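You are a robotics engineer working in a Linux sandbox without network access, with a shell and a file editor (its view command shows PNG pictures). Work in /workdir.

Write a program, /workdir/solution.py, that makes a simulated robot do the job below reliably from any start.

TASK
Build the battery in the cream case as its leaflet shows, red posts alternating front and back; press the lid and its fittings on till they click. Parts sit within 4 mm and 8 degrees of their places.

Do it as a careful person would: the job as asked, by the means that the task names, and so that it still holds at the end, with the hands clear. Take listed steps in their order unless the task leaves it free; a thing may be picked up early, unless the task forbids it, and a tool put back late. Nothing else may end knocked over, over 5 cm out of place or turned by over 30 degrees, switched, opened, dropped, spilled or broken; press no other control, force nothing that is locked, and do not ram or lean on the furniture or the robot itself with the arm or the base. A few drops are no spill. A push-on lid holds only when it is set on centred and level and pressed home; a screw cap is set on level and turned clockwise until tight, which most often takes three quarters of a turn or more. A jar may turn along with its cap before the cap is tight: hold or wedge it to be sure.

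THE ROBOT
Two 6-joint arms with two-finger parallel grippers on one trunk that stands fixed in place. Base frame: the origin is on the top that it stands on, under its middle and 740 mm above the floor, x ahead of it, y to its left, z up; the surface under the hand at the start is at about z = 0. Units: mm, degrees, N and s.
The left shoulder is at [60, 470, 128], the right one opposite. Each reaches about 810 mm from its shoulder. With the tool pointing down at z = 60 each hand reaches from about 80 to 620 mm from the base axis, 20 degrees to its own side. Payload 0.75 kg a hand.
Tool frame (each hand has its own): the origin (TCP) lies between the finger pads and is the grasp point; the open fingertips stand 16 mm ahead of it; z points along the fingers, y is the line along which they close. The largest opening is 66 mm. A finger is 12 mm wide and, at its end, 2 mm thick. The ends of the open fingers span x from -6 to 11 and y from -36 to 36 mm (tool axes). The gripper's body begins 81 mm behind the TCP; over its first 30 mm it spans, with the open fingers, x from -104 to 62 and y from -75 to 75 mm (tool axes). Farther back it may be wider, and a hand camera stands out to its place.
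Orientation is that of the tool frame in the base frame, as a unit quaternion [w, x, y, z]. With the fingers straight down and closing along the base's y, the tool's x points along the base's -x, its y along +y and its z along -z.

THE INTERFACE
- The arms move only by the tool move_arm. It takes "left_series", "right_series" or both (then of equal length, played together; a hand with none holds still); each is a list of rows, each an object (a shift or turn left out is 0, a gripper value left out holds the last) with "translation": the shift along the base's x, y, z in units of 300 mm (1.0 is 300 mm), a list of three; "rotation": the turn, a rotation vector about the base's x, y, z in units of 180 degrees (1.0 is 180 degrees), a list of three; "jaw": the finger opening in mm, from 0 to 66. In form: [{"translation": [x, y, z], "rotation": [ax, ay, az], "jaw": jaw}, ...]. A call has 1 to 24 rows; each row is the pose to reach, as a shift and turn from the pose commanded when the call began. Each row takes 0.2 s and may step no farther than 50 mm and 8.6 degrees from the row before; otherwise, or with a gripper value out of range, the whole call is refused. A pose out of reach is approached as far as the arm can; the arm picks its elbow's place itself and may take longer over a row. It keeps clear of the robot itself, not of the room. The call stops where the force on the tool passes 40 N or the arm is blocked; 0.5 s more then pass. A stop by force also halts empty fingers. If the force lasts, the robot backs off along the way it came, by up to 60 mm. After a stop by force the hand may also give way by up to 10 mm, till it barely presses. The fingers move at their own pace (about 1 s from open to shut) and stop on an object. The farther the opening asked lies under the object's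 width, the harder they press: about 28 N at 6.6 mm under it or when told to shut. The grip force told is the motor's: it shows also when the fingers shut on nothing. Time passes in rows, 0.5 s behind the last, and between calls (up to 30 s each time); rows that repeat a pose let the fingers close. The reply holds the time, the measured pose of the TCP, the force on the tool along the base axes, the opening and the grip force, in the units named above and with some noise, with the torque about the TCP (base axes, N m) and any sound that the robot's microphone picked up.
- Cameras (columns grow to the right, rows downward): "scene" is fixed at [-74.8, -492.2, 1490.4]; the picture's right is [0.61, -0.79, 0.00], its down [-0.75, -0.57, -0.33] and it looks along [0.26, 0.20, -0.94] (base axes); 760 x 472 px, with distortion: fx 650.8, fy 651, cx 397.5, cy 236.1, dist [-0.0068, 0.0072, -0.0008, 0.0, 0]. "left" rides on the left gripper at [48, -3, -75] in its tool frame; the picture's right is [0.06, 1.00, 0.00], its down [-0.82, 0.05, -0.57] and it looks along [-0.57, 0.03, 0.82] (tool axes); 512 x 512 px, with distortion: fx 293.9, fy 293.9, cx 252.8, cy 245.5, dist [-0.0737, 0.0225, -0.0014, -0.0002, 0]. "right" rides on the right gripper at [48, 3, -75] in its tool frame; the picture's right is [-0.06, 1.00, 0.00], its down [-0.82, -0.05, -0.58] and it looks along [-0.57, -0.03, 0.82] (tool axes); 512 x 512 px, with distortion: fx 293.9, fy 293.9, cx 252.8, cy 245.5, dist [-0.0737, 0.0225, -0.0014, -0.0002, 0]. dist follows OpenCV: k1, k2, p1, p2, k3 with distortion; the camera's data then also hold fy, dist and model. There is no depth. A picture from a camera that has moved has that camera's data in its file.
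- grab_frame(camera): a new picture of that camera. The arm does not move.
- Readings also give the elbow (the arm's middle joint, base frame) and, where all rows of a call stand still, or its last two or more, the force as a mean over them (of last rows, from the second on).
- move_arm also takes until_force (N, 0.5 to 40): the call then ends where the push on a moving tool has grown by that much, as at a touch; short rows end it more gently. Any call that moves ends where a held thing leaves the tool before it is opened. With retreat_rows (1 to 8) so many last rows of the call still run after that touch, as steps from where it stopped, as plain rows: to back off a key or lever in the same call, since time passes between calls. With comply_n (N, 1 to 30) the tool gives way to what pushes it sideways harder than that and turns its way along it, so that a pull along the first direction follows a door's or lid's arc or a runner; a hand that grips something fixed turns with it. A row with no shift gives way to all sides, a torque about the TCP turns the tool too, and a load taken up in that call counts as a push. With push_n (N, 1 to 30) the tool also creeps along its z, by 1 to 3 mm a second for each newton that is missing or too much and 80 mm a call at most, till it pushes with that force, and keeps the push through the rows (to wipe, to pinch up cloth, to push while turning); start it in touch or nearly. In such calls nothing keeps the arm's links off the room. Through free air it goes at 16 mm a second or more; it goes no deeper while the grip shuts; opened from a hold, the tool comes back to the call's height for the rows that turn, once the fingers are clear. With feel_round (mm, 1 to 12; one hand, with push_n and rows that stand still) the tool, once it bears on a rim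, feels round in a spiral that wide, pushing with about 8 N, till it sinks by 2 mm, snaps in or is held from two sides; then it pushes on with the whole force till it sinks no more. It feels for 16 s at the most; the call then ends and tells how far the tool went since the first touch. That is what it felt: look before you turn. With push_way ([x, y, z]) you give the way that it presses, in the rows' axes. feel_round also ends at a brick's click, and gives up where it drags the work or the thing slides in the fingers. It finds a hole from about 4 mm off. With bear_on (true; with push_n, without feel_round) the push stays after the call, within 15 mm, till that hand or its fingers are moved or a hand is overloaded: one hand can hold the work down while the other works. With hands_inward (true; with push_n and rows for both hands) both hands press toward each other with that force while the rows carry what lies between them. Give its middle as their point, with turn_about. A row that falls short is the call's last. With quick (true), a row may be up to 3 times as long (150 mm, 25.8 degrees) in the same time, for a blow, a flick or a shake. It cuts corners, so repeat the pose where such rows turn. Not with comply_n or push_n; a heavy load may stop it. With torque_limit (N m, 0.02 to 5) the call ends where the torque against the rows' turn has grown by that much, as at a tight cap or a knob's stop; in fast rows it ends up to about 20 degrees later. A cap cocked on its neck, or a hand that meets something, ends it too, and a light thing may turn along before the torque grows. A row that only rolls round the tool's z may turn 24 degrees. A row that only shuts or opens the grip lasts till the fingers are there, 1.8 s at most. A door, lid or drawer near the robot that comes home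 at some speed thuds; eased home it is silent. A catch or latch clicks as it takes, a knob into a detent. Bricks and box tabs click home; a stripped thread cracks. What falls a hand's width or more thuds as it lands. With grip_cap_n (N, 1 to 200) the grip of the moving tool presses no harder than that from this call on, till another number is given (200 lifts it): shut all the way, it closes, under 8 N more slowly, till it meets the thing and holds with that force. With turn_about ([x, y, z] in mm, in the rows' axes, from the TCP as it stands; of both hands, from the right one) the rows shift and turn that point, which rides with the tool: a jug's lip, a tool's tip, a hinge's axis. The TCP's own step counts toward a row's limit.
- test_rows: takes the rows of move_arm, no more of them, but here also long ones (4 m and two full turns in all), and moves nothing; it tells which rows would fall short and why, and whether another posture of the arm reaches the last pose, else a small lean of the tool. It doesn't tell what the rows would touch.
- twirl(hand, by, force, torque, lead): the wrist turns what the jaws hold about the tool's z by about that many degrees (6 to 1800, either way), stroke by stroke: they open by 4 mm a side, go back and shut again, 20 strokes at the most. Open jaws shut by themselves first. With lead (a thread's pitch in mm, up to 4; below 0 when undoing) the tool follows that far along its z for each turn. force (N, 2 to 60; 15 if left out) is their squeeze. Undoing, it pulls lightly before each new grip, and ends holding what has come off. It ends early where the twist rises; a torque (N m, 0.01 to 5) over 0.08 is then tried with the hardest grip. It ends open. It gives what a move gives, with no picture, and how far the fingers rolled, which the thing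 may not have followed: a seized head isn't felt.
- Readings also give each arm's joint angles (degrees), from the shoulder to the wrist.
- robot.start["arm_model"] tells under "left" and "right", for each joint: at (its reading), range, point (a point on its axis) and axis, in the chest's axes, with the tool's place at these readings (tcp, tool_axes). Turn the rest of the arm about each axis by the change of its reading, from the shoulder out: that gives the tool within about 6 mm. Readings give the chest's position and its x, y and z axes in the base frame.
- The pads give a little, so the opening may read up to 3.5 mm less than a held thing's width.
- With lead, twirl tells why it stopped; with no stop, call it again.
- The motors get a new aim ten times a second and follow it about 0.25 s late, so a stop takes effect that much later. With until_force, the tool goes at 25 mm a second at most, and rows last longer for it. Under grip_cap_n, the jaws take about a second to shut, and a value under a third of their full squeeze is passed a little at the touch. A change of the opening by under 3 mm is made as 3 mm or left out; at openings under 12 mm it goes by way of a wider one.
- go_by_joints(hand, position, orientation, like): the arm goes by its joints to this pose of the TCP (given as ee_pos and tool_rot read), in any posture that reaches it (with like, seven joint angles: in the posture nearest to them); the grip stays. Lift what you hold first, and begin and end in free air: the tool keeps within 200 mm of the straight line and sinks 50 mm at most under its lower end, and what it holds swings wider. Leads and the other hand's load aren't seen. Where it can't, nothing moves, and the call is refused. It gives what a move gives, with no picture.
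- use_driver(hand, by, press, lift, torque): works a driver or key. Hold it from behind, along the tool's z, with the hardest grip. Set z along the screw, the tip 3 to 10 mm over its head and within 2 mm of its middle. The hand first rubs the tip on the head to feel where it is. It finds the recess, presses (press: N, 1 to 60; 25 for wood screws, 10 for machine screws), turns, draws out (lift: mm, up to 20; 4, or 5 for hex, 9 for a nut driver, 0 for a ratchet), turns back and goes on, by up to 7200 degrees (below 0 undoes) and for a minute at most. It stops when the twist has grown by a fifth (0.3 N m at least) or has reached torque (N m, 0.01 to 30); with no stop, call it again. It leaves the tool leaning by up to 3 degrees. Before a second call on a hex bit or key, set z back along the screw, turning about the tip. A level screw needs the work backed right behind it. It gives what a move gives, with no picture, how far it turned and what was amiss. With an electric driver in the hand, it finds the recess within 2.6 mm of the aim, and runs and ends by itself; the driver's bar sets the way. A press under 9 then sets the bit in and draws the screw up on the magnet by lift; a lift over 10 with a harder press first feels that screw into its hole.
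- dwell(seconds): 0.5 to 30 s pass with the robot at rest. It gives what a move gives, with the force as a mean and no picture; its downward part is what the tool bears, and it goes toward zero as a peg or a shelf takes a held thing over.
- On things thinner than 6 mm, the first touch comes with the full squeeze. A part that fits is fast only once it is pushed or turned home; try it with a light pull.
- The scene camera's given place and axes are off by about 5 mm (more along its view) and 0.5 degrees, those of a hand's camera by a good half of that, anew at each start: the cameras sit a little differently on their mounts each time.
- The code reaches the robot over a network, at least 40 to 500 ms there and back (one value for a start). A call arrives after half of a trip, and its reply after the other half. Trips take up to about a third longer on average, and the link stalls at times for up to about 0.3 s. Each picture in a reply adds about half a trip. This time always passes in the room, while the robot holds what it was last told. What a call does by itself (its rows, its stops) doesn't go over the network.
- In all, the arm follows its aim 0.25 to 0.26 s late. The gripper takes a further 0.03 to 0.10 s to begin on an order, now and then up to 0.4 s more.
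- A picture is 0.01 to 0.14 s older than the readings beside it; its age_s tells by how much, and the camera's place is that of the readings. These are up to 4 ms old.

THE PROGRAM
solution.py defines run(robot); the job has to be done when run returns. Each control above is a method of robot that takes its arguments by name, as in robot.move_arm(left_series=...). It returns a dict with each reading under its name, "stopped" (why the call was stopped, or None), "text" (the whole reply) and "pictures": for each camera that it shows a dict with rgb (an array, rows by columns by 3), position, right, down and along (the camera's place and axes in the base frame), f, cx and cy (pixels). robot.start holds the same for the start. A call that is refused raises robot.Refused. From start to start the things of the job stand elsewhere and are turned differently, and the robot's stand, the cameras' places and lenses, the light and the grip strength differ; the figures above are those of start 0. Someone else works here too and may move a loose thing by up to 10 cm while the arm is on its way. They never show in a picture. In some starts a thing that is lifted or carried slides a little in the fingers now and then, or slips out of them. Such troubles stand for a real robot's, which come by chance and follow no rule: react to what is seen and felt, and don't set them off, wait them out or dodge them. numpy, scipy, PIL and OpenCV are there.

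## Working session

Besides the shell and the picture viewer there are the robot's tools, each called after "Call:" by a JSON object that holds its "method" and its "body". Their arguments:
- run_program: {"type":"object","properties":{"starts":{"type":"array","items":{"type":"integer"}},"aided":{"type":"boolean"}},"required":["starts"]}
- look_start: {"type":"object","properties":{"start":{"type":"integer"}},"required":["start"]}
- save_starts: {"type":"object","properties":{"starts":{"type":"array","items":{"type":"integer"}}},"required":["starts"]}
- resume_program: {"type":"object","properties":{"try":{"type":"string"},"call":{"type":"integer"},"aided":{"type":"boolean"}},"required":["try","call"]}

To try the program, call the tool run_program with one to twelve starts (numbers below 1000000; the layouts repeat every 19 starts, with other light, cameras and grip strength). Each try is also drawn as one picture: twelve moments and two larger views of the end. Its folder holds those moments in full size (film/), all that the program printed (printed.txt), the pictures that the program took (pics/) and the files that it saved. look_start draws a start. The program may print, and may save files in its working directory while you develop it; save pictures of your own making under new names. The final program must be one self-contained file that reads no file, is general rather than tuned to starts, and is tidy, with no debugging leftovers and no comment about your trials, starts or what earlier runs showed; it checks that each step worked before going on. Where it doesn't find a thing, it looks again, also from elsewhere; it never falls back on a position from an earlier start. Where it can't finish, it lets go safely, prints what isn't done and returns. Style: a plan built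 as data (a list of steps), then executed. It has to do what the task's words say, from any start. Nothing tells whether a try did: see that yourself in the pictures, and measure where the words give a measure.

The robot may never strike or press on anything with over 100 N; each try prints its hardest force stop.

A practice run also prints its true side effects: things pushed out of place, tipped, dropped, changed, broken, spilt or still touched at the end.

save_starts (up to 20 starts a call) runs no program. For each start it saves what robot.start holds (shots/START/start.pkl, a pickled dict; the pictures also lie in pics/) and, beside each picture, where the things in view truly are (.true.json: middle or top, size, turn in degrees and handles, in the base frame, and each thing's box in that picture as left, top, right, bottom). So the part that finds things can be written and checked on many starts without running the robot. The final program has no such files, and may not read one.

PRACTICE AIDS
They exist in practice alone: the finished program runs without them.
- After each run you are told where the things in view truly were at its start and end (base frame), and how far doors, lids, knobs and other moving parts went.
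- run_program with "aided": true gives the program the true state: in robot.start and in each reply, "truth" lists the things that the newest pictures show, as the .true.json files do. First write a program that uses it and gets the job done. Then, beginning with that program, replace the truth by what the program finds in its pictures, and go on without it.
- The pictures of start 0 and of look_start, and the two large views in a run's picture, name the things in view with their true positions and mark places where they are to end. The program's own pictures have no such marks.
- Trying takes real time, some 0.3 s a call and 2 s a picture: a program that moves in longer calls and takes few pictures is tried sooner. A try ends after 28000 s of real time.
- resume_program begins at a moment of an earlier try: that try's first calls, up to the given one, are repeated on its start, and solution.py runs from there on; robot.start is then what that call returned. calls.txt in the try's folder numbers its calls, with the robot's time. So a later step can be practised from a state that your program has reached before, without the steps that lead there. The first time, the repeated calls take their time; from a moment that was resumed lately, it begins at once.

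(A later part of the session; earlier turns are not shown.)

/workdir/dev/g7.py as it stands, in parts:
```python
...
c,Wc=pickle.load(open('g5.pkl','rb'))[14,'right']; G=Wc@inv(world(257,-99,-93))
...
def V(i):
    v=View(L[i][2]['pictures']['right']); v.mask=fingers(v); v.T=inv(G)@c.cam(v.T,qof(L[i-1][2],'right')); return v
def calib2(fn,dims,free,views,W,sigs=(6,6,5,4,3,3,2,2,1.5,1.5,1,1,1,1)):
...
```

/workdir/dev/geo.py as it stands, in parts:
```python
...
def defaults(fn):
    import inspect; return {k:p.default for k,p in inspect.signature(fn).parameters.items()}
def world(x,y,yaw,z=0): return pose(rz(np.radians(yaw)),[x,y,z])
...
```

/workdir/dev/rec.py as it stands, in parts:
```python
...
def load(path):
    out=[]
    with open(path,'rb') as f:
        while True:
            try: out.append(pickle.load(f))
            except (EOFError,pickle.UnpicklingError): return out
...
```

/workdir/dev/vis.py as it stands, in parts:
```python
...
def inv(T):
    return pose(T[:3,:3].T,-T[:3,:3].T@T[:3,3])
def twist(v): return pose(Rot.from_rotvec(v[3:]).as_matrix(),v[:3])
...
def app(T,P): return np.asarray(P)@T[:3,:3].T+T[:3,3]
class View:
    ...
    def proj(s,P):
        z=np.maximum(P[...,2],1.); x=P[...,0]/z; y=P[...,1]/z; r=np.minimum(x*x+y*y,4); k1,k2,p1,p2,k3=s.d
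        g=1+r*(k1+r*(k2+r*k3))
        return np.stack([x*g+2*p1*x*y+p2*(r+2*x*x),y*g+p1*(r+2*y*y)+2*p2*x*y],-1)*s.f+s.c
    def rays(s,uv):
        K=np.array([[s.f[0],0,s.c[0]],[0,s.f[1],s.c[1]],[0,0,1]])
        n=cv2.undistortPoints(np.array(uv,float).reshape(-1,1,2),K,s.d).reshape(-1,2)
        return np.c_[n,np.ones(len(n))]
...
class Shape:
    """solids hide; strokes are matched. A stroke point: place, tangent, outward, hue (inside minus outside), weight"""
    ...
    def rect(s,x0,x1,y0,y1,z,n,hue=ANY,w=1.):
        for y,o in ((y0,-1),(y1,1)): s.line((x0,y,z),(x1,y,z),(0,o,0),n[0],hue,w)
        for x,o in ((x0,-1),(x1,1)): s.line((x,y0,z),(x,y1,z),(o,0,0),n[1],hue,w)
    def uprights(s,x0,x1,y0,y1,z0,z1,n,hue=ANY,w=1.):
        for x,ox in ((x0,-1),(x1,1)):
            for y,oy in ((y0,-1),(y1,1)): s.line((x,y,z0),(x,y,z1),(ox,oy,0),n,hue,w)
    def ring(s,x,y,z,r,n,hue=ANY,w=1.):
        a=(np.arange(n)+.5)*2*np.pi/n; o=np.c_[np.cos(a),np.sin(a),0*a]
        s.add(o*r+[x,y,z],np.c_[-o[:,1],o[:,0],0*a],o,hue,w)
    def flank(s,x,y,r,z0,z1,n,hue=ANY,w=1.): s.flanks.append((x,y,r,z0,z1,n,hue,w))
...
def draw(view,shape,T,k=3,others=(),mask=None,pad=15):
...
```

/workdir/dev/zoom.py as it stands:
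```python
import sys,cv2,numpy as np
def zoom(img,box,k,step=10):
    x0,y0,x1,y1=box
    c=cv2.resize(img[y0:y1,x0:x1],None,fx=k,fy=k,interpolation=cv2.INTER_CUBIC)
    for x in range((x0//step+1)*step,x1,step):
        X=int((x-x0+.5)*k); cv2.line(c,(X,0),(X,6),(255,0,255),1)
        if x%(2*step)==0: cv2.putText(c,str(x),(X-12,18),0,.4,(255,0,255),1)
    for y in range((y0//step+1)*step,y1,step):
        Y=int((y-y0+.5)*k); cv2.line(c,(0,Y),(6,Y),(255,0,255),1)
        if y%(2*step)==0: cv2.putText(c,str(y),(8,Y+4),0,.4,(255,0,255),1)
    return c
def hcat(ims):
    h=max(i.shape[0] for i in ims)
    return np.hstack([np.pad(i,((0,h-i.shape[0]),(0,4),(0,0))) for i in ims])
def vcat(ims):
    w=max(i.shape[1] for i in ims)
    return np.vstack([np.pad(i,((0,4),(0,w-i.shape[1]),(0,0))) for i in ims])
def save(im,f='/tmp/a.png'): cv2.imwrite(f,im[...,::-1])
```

View /tmp/a.png

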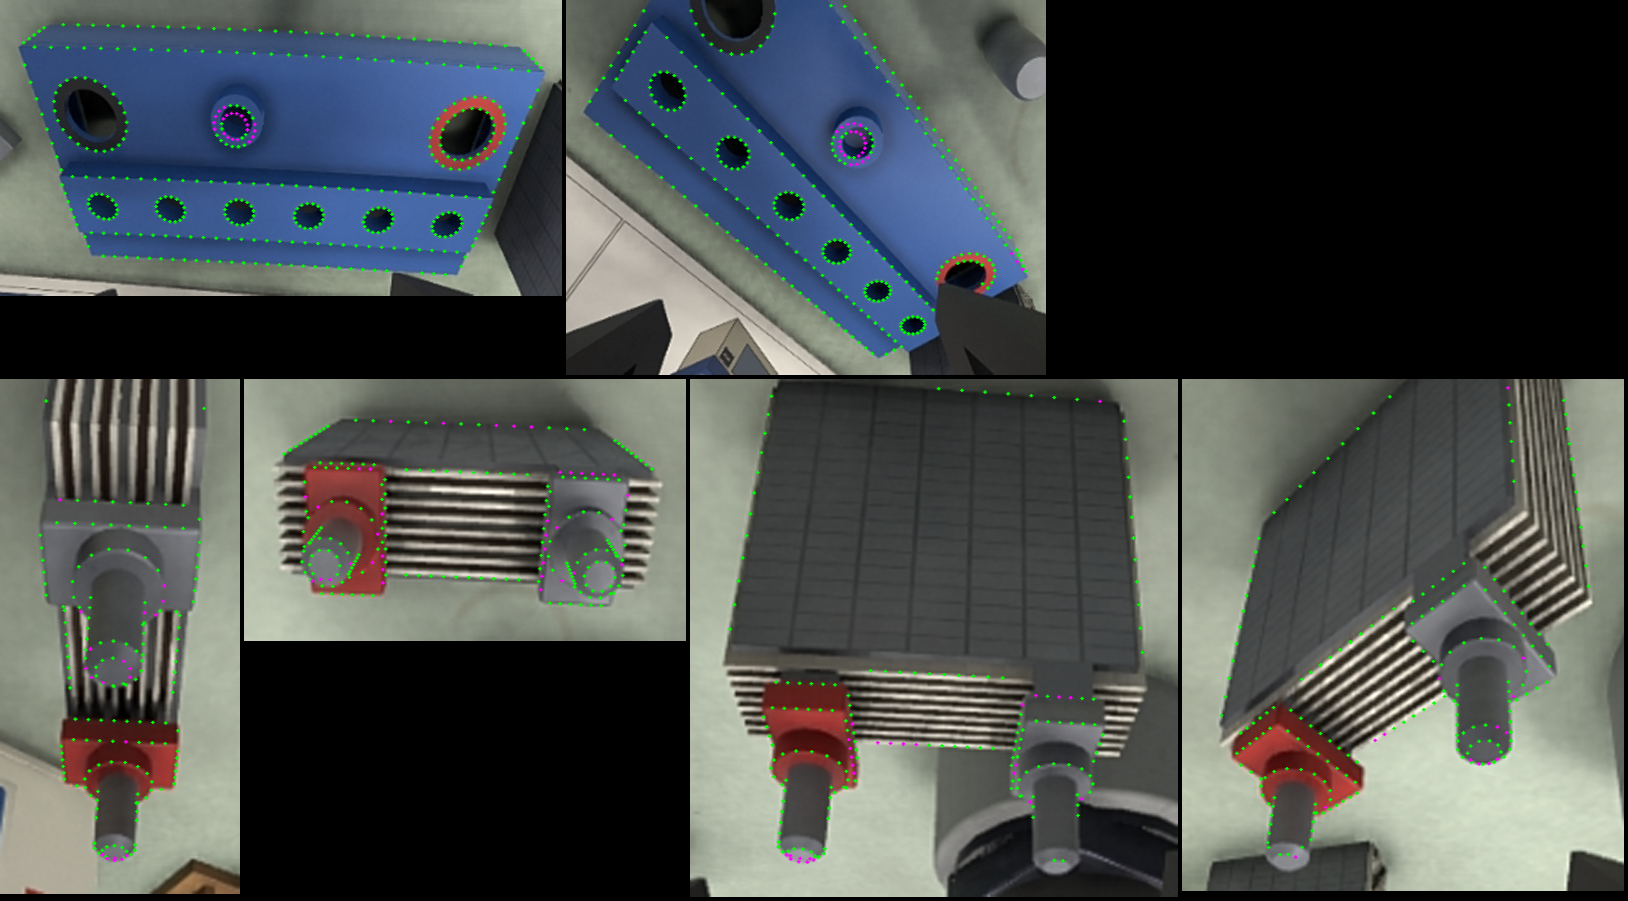

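```bash
cd /workdir/dev; cat > g8.py <<'EOF'
from g7 import *
LD=dict(L=178,W=89,H=26.9,top=39,rl=168,ry0=-4,ry1=22,hy=9,hr=5.8,pitch=28,ty=-22,tr=13.4,th=9.6,ex=14,ey=-26,er=8.7,eh=5.3,ez=35,tx=70)
vs=[V(i) for i in [54,58,62,66,70]]
d,Ts=calib2(lid,LD,['ex','ey','er','eh','ez'],vs,world(433.2,-109.9,-90),sigs=(4,3,3,2,2,1.5,1.5,1,1))
ims=[]
def show(fn,d,vs,Ts,k): ims.append(hcat([draw(v,fn(**d),T,k,mask=v.mask,pad=8) for v,T in zip(vs,Ts)]))
vs=[V(i) for i in [74,78,102,82]]
d,Ts=calib2(link,defaults(link),['L','W','H','hp','hr'],vs,world(363,-438,-72)); show(link,d,vs,Ts,3)
def can(r=8,h=38,tr=6,H=40,hue=ANY):
    s=Shape(); s.cyl(0,0,r,0,h); s.ring(0,0,h,r,28,hue); s.ring(0,0,0,r,28,hue); s.ring(0,0,H,tr,24); s.flank(0,0,r,0,h,10,hue); return s
vs=[V(i) for i in [82,86]]
d,Ts=calib2(can,defaults(can),['r','h','tr','H'],vs,world(221,-393,0)); show(can,d,vs,Ts,4)
def blob(v,hue,near):
    g=cv2.GaussianBlur(v.img,(0,0),1)@np.array(hue,np.float32); n,lab,st,ce=cv2.connectedComponentsWithStats((g>30).astype(np.uint8)); k=1+np.argmin(np.linalg.norm(ce[1:]-near,axis=1)+1e4*(st[1:,4]<200))
    d=v.T[:3,:3]@v.rays([ce[k]])[0]; return v.T[:3,3]+d*(14-v.T[2,3])/d[2]
vs=[V(i) for i in [110,114]]; p=blob(vs[0],RED,(250,110))
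d,Ts=calib2(can,dict(r=12,h=25,tr=11,H=26,hue=RED),['r','h','tr','H'],vs,world(p[0],p[1],0)); show(can,d,vs,Ts,4); ims[-2:]=[hcat(ims[-2:])]
def eye(r=9,z0=8,z1=16,sr=5,H=20,tr=4):
    s=Shape(); s.cyl(0,0,r,z0,z1); s.cyl(0,0,sr,0,z0); s.ring(0,0,z1,r,28,GREEN); s.ring(0,0,z0,r,28,GREEN); s.flank(0,0,r,z0,z1,5,GREEN); s.ring(0,0,0,sr,20,GREEN); s.flank(0,0,sr,0,z0,5,GREEN); return s
vs=[V(i) for i in [102,106,74,78]]; p=blob(vs[0],GREEN,(270,120))
d,Ts=calib2(eye,defaults(eye),['r','z0','z1','sr'],vs,world(p[0],p[1],0)); show(eye,d,vs,Ts,5)
def strip(L=78,W=18,z0=8,H=20):
    s=Shape(); s.box(-L/2,L/2,-W/2,W/2,z0,H); s.rect(-L/2,L/2,-W/2,W/2,H,(24,7)); s.rect(-L/2,L/2,-W/2,W/2,z0,(24,7),YELLOW); s.uprights(-L/2,L/2,-W/2,W/2,z0,H,4,YELLOW); return s
vs=[V(i) for i in [90,94,98]]
d,Ts=calib2(strip,defaults(strip),['L','W','z0','H'],vs,world(106,-174,163)); show(strip,d,vs,Ts,3)
ims[-2]=hcat([ims[-2],zoom(V(86).rgb,(285,255,390,320),4)])
save(vcat(ims))
EOF
python3 g8.py
```

```text
ex=14.0(0.0), ey=-26.0(0.0), er=9.0(0.0), eh=5.5(0.0), ez=37.0(0.1) [ 433.21 -109.91    0.  ]
[0.88, 0.86, 0.86, 0.87, 0.86]
L=45.9(0.1), W=16.7(0.1), H=10.0(0.1), hp=28.1(0.1), hr=5.0(0.0) [ 363.31 -438.48    0.  ]
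[0.77, 0.75, 0.72, 0.79]
r=7.6(0.0), h=38.0(0.2), tr=5.7(0.0), H=40.5(0.2) [ 221.37 -393.86    0.  ]
[0.53, 0.65]
r=11.8(0.0), h=21.7(0.2), tr=10.9(0.0), H=23.0(0.1) [ 440.84 -508.02    0.  ]
[0.67, 0.7]
r=8.3(0.0), z0=7.1(0.3), z1=16.4(0.3), sr=4.7(0.2) [ 338.22 -378.46    0.  ]
[0.63, 0.6, 0.66, 0.6]
L=77.4(0.3), W=17.4(0.1), z0=8.7(0.5), H=19.1(0.5) [ 105.61 -174.22    0.  ]
[0.67, 0.84, 0.77]
```

View /tmp/a.png

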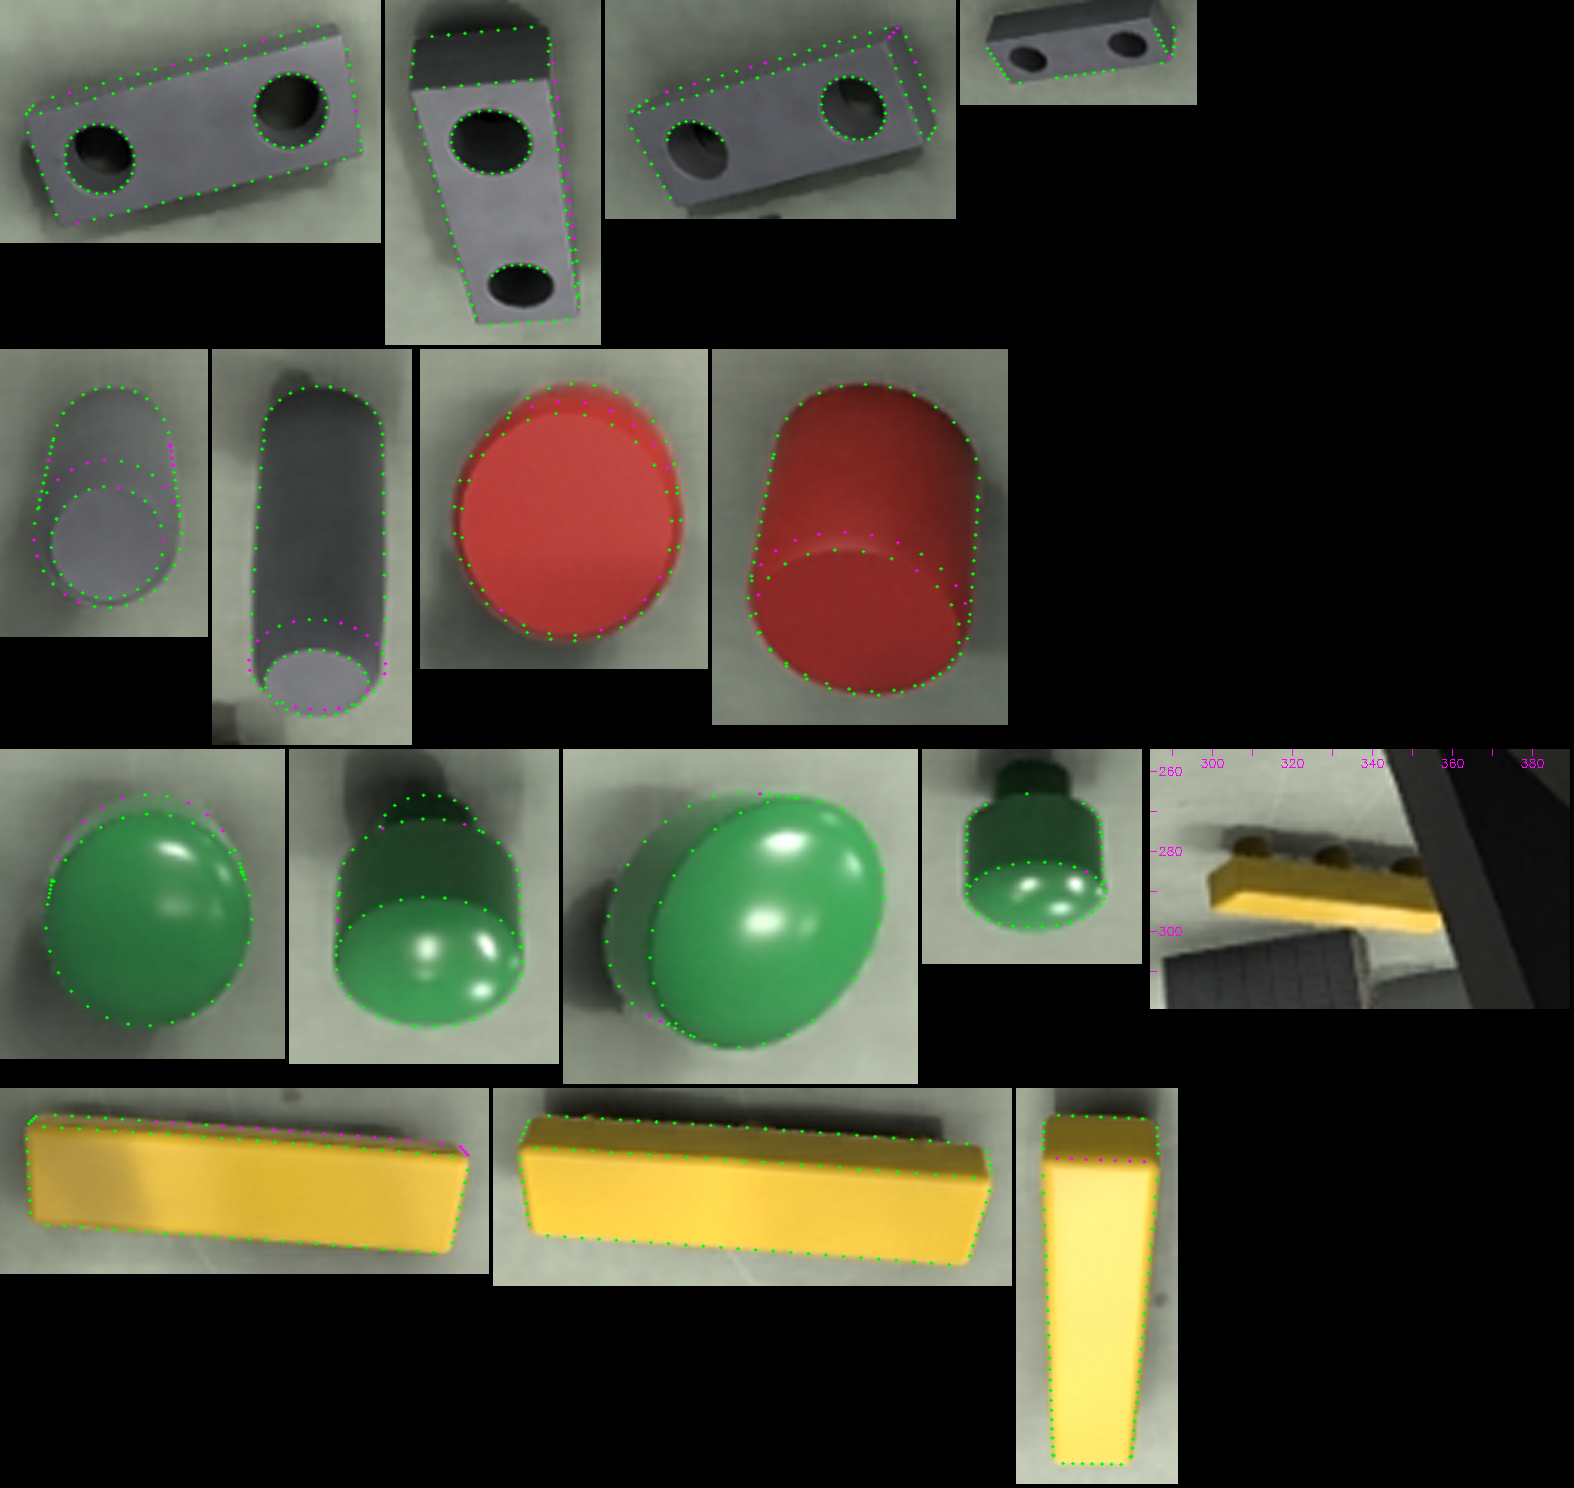

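```bash
cd /workdir
cd dev; cat > g9.py <<'EOF'
from arm import *
from geo import *
import pickle
C=pickle.load(open('g5.pkl','rb'))
FING=[(16,-3,8.5,0,2),(0,-9,14,1.5,11),(-20,-17,20,3.5,19),(-45,-26,30,6,26)]
ims=[]
for s,h in ((6,'right'),(14,'right'),(9,'left')):
    L=load(f'../runs/005_start{s}/log.pkl'); c=C[s,h][0]; X=inv(c.C@twist(c.x[36:])); row=[]
    for i,(n,k,r) in enumerate(L):
        if n=='move_arm' and k.get(h+'_series',[{}])[0].get('jaw') in (66,20) and L[i+1][1].get('camera')==h:
            v=View(L[i+1][2]['pictures'][h]); w=r[h+'_width']; k=2
            im=cv2.resize((255*(v.img/255)**.6).astype(np.uint8),None,fx=k,fy=k)
            for sg in (-1,1):
                P=np.array([[(x,sg*(w/2+y),z) for x,y in ((x0,y0),(x1,y0),(x1,y1),(x0,y1))] for z,x0,x1,y0,y1 in FING]); uv=((v.proj(app(X,P))+.5)*k-.5).round().astype(np.int32)
                cv2.polylines(im,list(uv),True,(255,0,0),1); cv2.polylines(im,list(np.ascontiguousarray(uv.transpose(1,0,2))),False,(0,255,0),1)
            row.append(im[330:750,60:960])
    ims.append(hcat(row))
save(vcat(ims))
EOF
python3 g9.py
```

```text
(no output)
```

View /tmp/a.png

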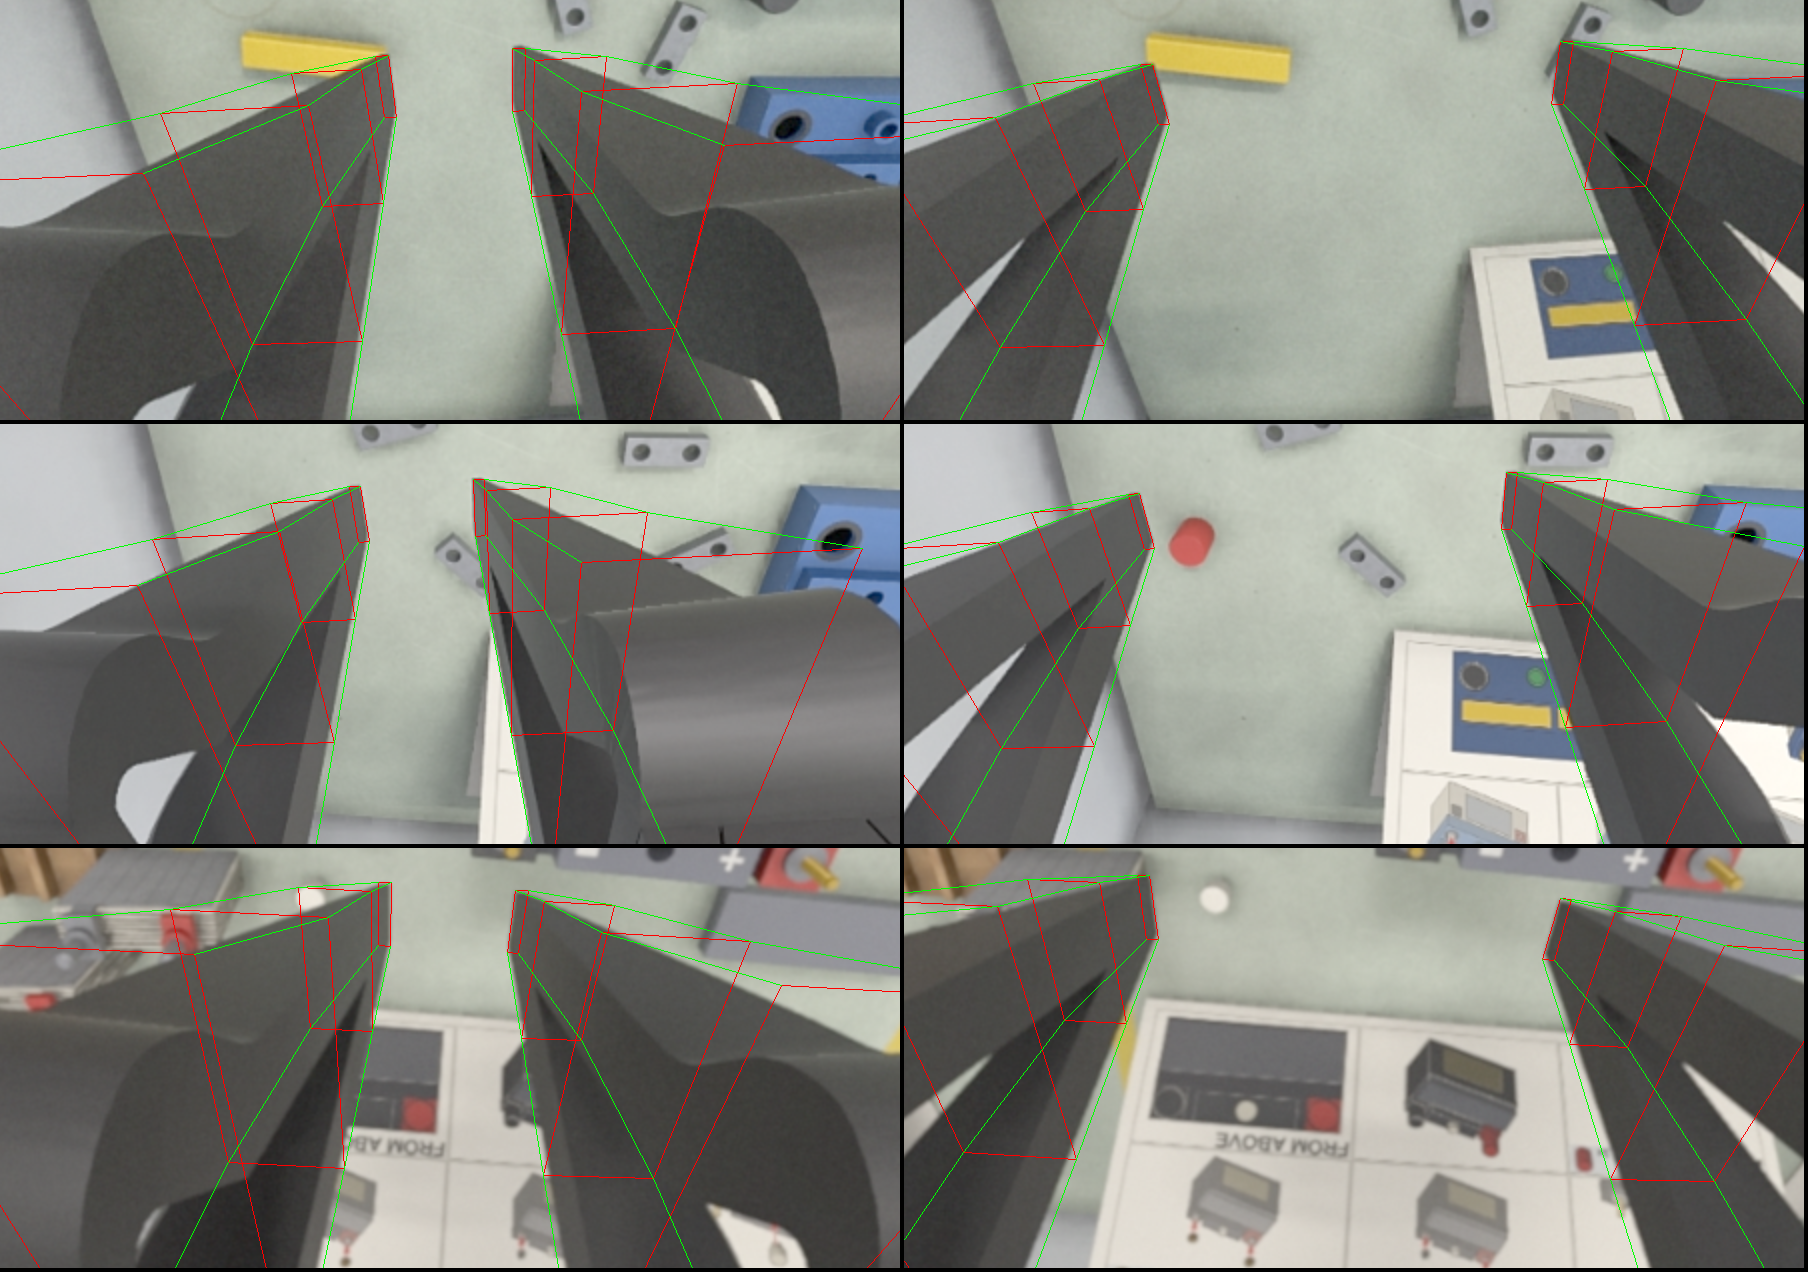

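```bash
cd /workdir && ls -la . dev runs && cat dev/kin.py dev/rec.py
```

```text
.:
total 36
drwxr-xr-x  7 agent agent 4096 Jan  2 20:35 .
drwxr-xr-x 22 root  root  4096 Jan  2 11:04 ..
drwxr-xr-x  3 agent agent 4096 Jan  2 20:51 dev
drwxr-xr-x  2 agent agent 4096 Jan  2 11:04 pics
drwxr-xr-x  8 agent agent 4096 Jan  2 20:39 runs
drwxr-xr-x 21 agent agent 4096 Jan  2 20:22 shots
-rw-r--r--  1 agent agent 1773 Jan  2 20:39 solution.py
drwxr-xr-x  3 agent agent 4096 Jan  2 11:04 start0

dev:
total 488
drwxr-xr-x 3 agent agent   4096 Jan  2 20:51 .
drwxr-xr-x 7 agent agent   4096 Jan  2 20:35 ..
drwxr-xr-x 2 agent agent   4096 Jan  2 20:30 __pycache__
-rw-r--r-- 1 agent agent   1734 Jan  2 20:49 arm.py
-rw-r--r-- 1 agent agent   1384 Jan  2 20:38 g1.py
-rw-r--r-- 1 agent agent 300506 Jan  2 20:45 g2.pkl
-rw-r--r-- 1 agent agent   1138 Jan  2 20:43 g2.py
-rw-r--r-- 1 agent agent   2282 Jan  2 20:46 g3.py
-rw-r--r-- 1 agent agent   2123 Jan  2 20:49 g4.py
-rw-r--r-- 1 agent agent 101908 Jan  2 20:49 g5.pkl
-rw-r--r-- 1 agent agent    767 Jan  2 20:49 g5.py
-rw-r--r-- 1 agent agent   1009 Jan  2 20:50 g6.py
-rw-r--r-- 1 agent agent   2407 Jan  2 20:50 g7.py
-rw-r--r-- 1 agent agent   2158 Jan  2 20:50 g8.py
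-rw-r--r-- 1 agent agent   1044 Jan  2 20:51 g9.py
-rw-r--r-- 1 agent agent   3792 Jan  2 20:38 geo.py
-rw-r--r-- 1 agent agent   1687 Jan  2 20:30 kin.py
-rw-r--r-- 1 agent agent    640 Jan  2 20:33 mont.py
-rw-r--r-- 1 agent agent   1795 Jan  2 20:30 rec.py
-rw-r--r-- 1 agent agent    744 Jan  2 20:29 t1.py
-rw-r--r-- 1 agent agent    860 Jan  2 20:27 util.py
-rw-r--r-- 1 agent agent   8397 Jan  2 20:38 vis.py
-rw-r--r-- 1 agent agent    860 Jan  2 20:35 zoom.py

runs:
total 32
drwxr-xr-x 8 agent agent 4096 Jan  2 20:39 .
drwxr-xr-x 7 agent agent 4096 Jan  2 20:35 ..
drwxr-xr-x 3 agent agent 4096 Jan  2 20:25 002_start10
drwxr-xr-x 4 agent agent 4096 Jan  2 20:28 003_start14
drwxr-xr-x 4 agent agent 4096 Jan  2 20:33 004_start14
drwxr-xr-x 4 agent agent 4096 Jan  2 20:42 005_start14
drwxr-xr-x 4 agent agent 4096 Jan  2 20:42 005_start6
drwxr-xr-x 4 agent agent 4096 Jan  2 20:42 005_start9
import numpy as np
from scipy.spatial.transform import Rotation as Rot
def rx(a): c,s=np.cos(a),np.sin(a); return np.array([[1,0,0],[0,c,-s],[0,s,c]])
def ry(a): c,s=np.cos(a),np.sin(a); return np.array([[c,0,s],[0,1,0],[-s,0,c]])
def rz(a): c,s=np.cos(a),np.sin(a); return np.array([[c,-s,0],[s,c,0],[0,0,1]])
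def pose(R=None,p=(0,0,0)):
    T=np.eye(4); T[:3,3]=p
    if R is not None: T[:3,:3]=R
    return T
DOWN=np.diag([-1.,1,-1])
SH={'left':np.array([60,470,128.]),'right':np.array([60,-470,128.])}
SG={'left':np.array([-1,1,1,-1,1,-1]),'right':np.ones(6)}
LO=np.radians([-175,-104,2,-175,-105,-175]);HI=np.radians([175,70,178,175,126,175])
def qof(r,h): return np.radians(np.delete(r[h+'_joint angles'],2))*SG[h]
def Tof(r,h):
    q=r[h+'_tool_rot']; return pose(Rot.from_quat([q[1],q[2],q[3],q[0]]).as_matrix(),r[h+'_ee_pos'])
def fk(h,q):
    R=rz(q[0])@ry(q[1]); p=SH[h]+R@[59.55,0,300]
    R=R@ry(q[2]); p=p+R@[0,0,300]
    R=R@rz(q[3])@ry(q[4])@rz(q[5])
    return pose(R,p+R@[0,0,199.75])
def ik(h,T):
    w=T[:3,3]-199.75*T[:3,2]-SH[h]
    q0=np.arctan2(w[1],w[0]); r=np.hypot(w[0],w[1]); d=np.hypot(r,w[2])
    a=np.hypot(59.55,300); b=300; off=np.arctan2(59.55,300)
    c=(d*d-a*a-b*b)/(2*a*b)
    if abs(c)>1: return None
    e=np.arccos(c)
    q1=np.arctan2(r,w[2])-np.arctan2(b*np.sin(e),a+b*np.cos(e))-off; q2=e+off
    M=(rz(q0)@ry(q1+q2)).T@T[:3,:3]
    q=np.array([q0,q1,q2,np.arctan2(M[1,2],M[0,2]),np.arccos(np.clip(M[2,2],-1,1)),np.arctan2(M[2,1],-M[2,0])])
    return q
def quat(R):
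    q=Rot.from_matrix(R).as_quat(); return [float(q[3]),float(q[0]),float(q[1]),float(q[2])]
def ori(yaw=0,pitch=0):
    return rz(np.radians(yaw))@ry(-np.radians(pitch))@DOWN
import pickle,time,numpy as np
from kin import *
class Rec:
    def __init__(s,robot,verbose=True):
        s.r=robot; s.start=robot.start; s.Refused=robot.Refused; s.f=open('log.pkl','wb'); s.n=0; s.last=robot.start; s.v=verbose
        pickle.dump(('start',{},robot.start),s.f); s.f.flush()
    def __getattr__(s,name):
        def f(**kw):
            r=getattr(s.r,name)(**kw); s.n+=1
            if 'time' in r: s.last=r
            pickle.dump((name,kw,r),s.f); s.f.flush()
            return r
        return f
def load(path):
    out=[]
    with open(path,'rb') as f:
        while True:
            try: out.append(pickle.load(f))
            except (EOFError,pickle.UnpicklingError): return out
class Mover:
    def __init__(s,rb,h): s.rb=rb; s.h=h; s.cmd=Tof(rb.start,h)
    def joints(s,T):
        r=s.rb.go_by_joints(hand=s.h,position=[float(v) for v in T[:3,3]],orientation=quat(T[:3,:3])); s.cmd=T.copy(); return r
    def path(s,Ts,jaw=None,**kw):
        rows=[]
        for T in Ts:
            row={'translation':[float(v) for v in (T[:3,3]-s.cmd[:3,3])/300],'rotation':[float(v) for v in Rot.from_matrix(T[:3,:3]@s.cmd[:3,:3].T).as_rotvec()/np.pi]}
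            if jaw is not None: row['jaw']=float(jaw)
            rows.append(row)
        r=s.rb.move_arm(**{s.h+'_series':rows},**kw); s.cmd=Ts[-1].copy(); return r
    def line(s,T,step=45,hold=0,**kw):
        A=s.cmd; rv=Rot.from_matrix(T[:3,:3]@A[:3,:3].T).as_rotvec(); d=T[:3,3]-A[:3,3]
        n=max(1,int(np.ceil(max(np.linalg.norm(d)/step,np.degrees(np.linalg.norm(rv))/8.4))))
        Ts=[pose(Rot.from_rotvec(rv*i/n).as_matrix()@A[:3,:3],A[:3,3]+d*i/n) for i in range(1,n+1)]+[T]*hold
        for i in range(0,len(Ts),24):
            r=s.path(Ts[i:i+24],**kw)
            if r['stopped']: break
        return r
```

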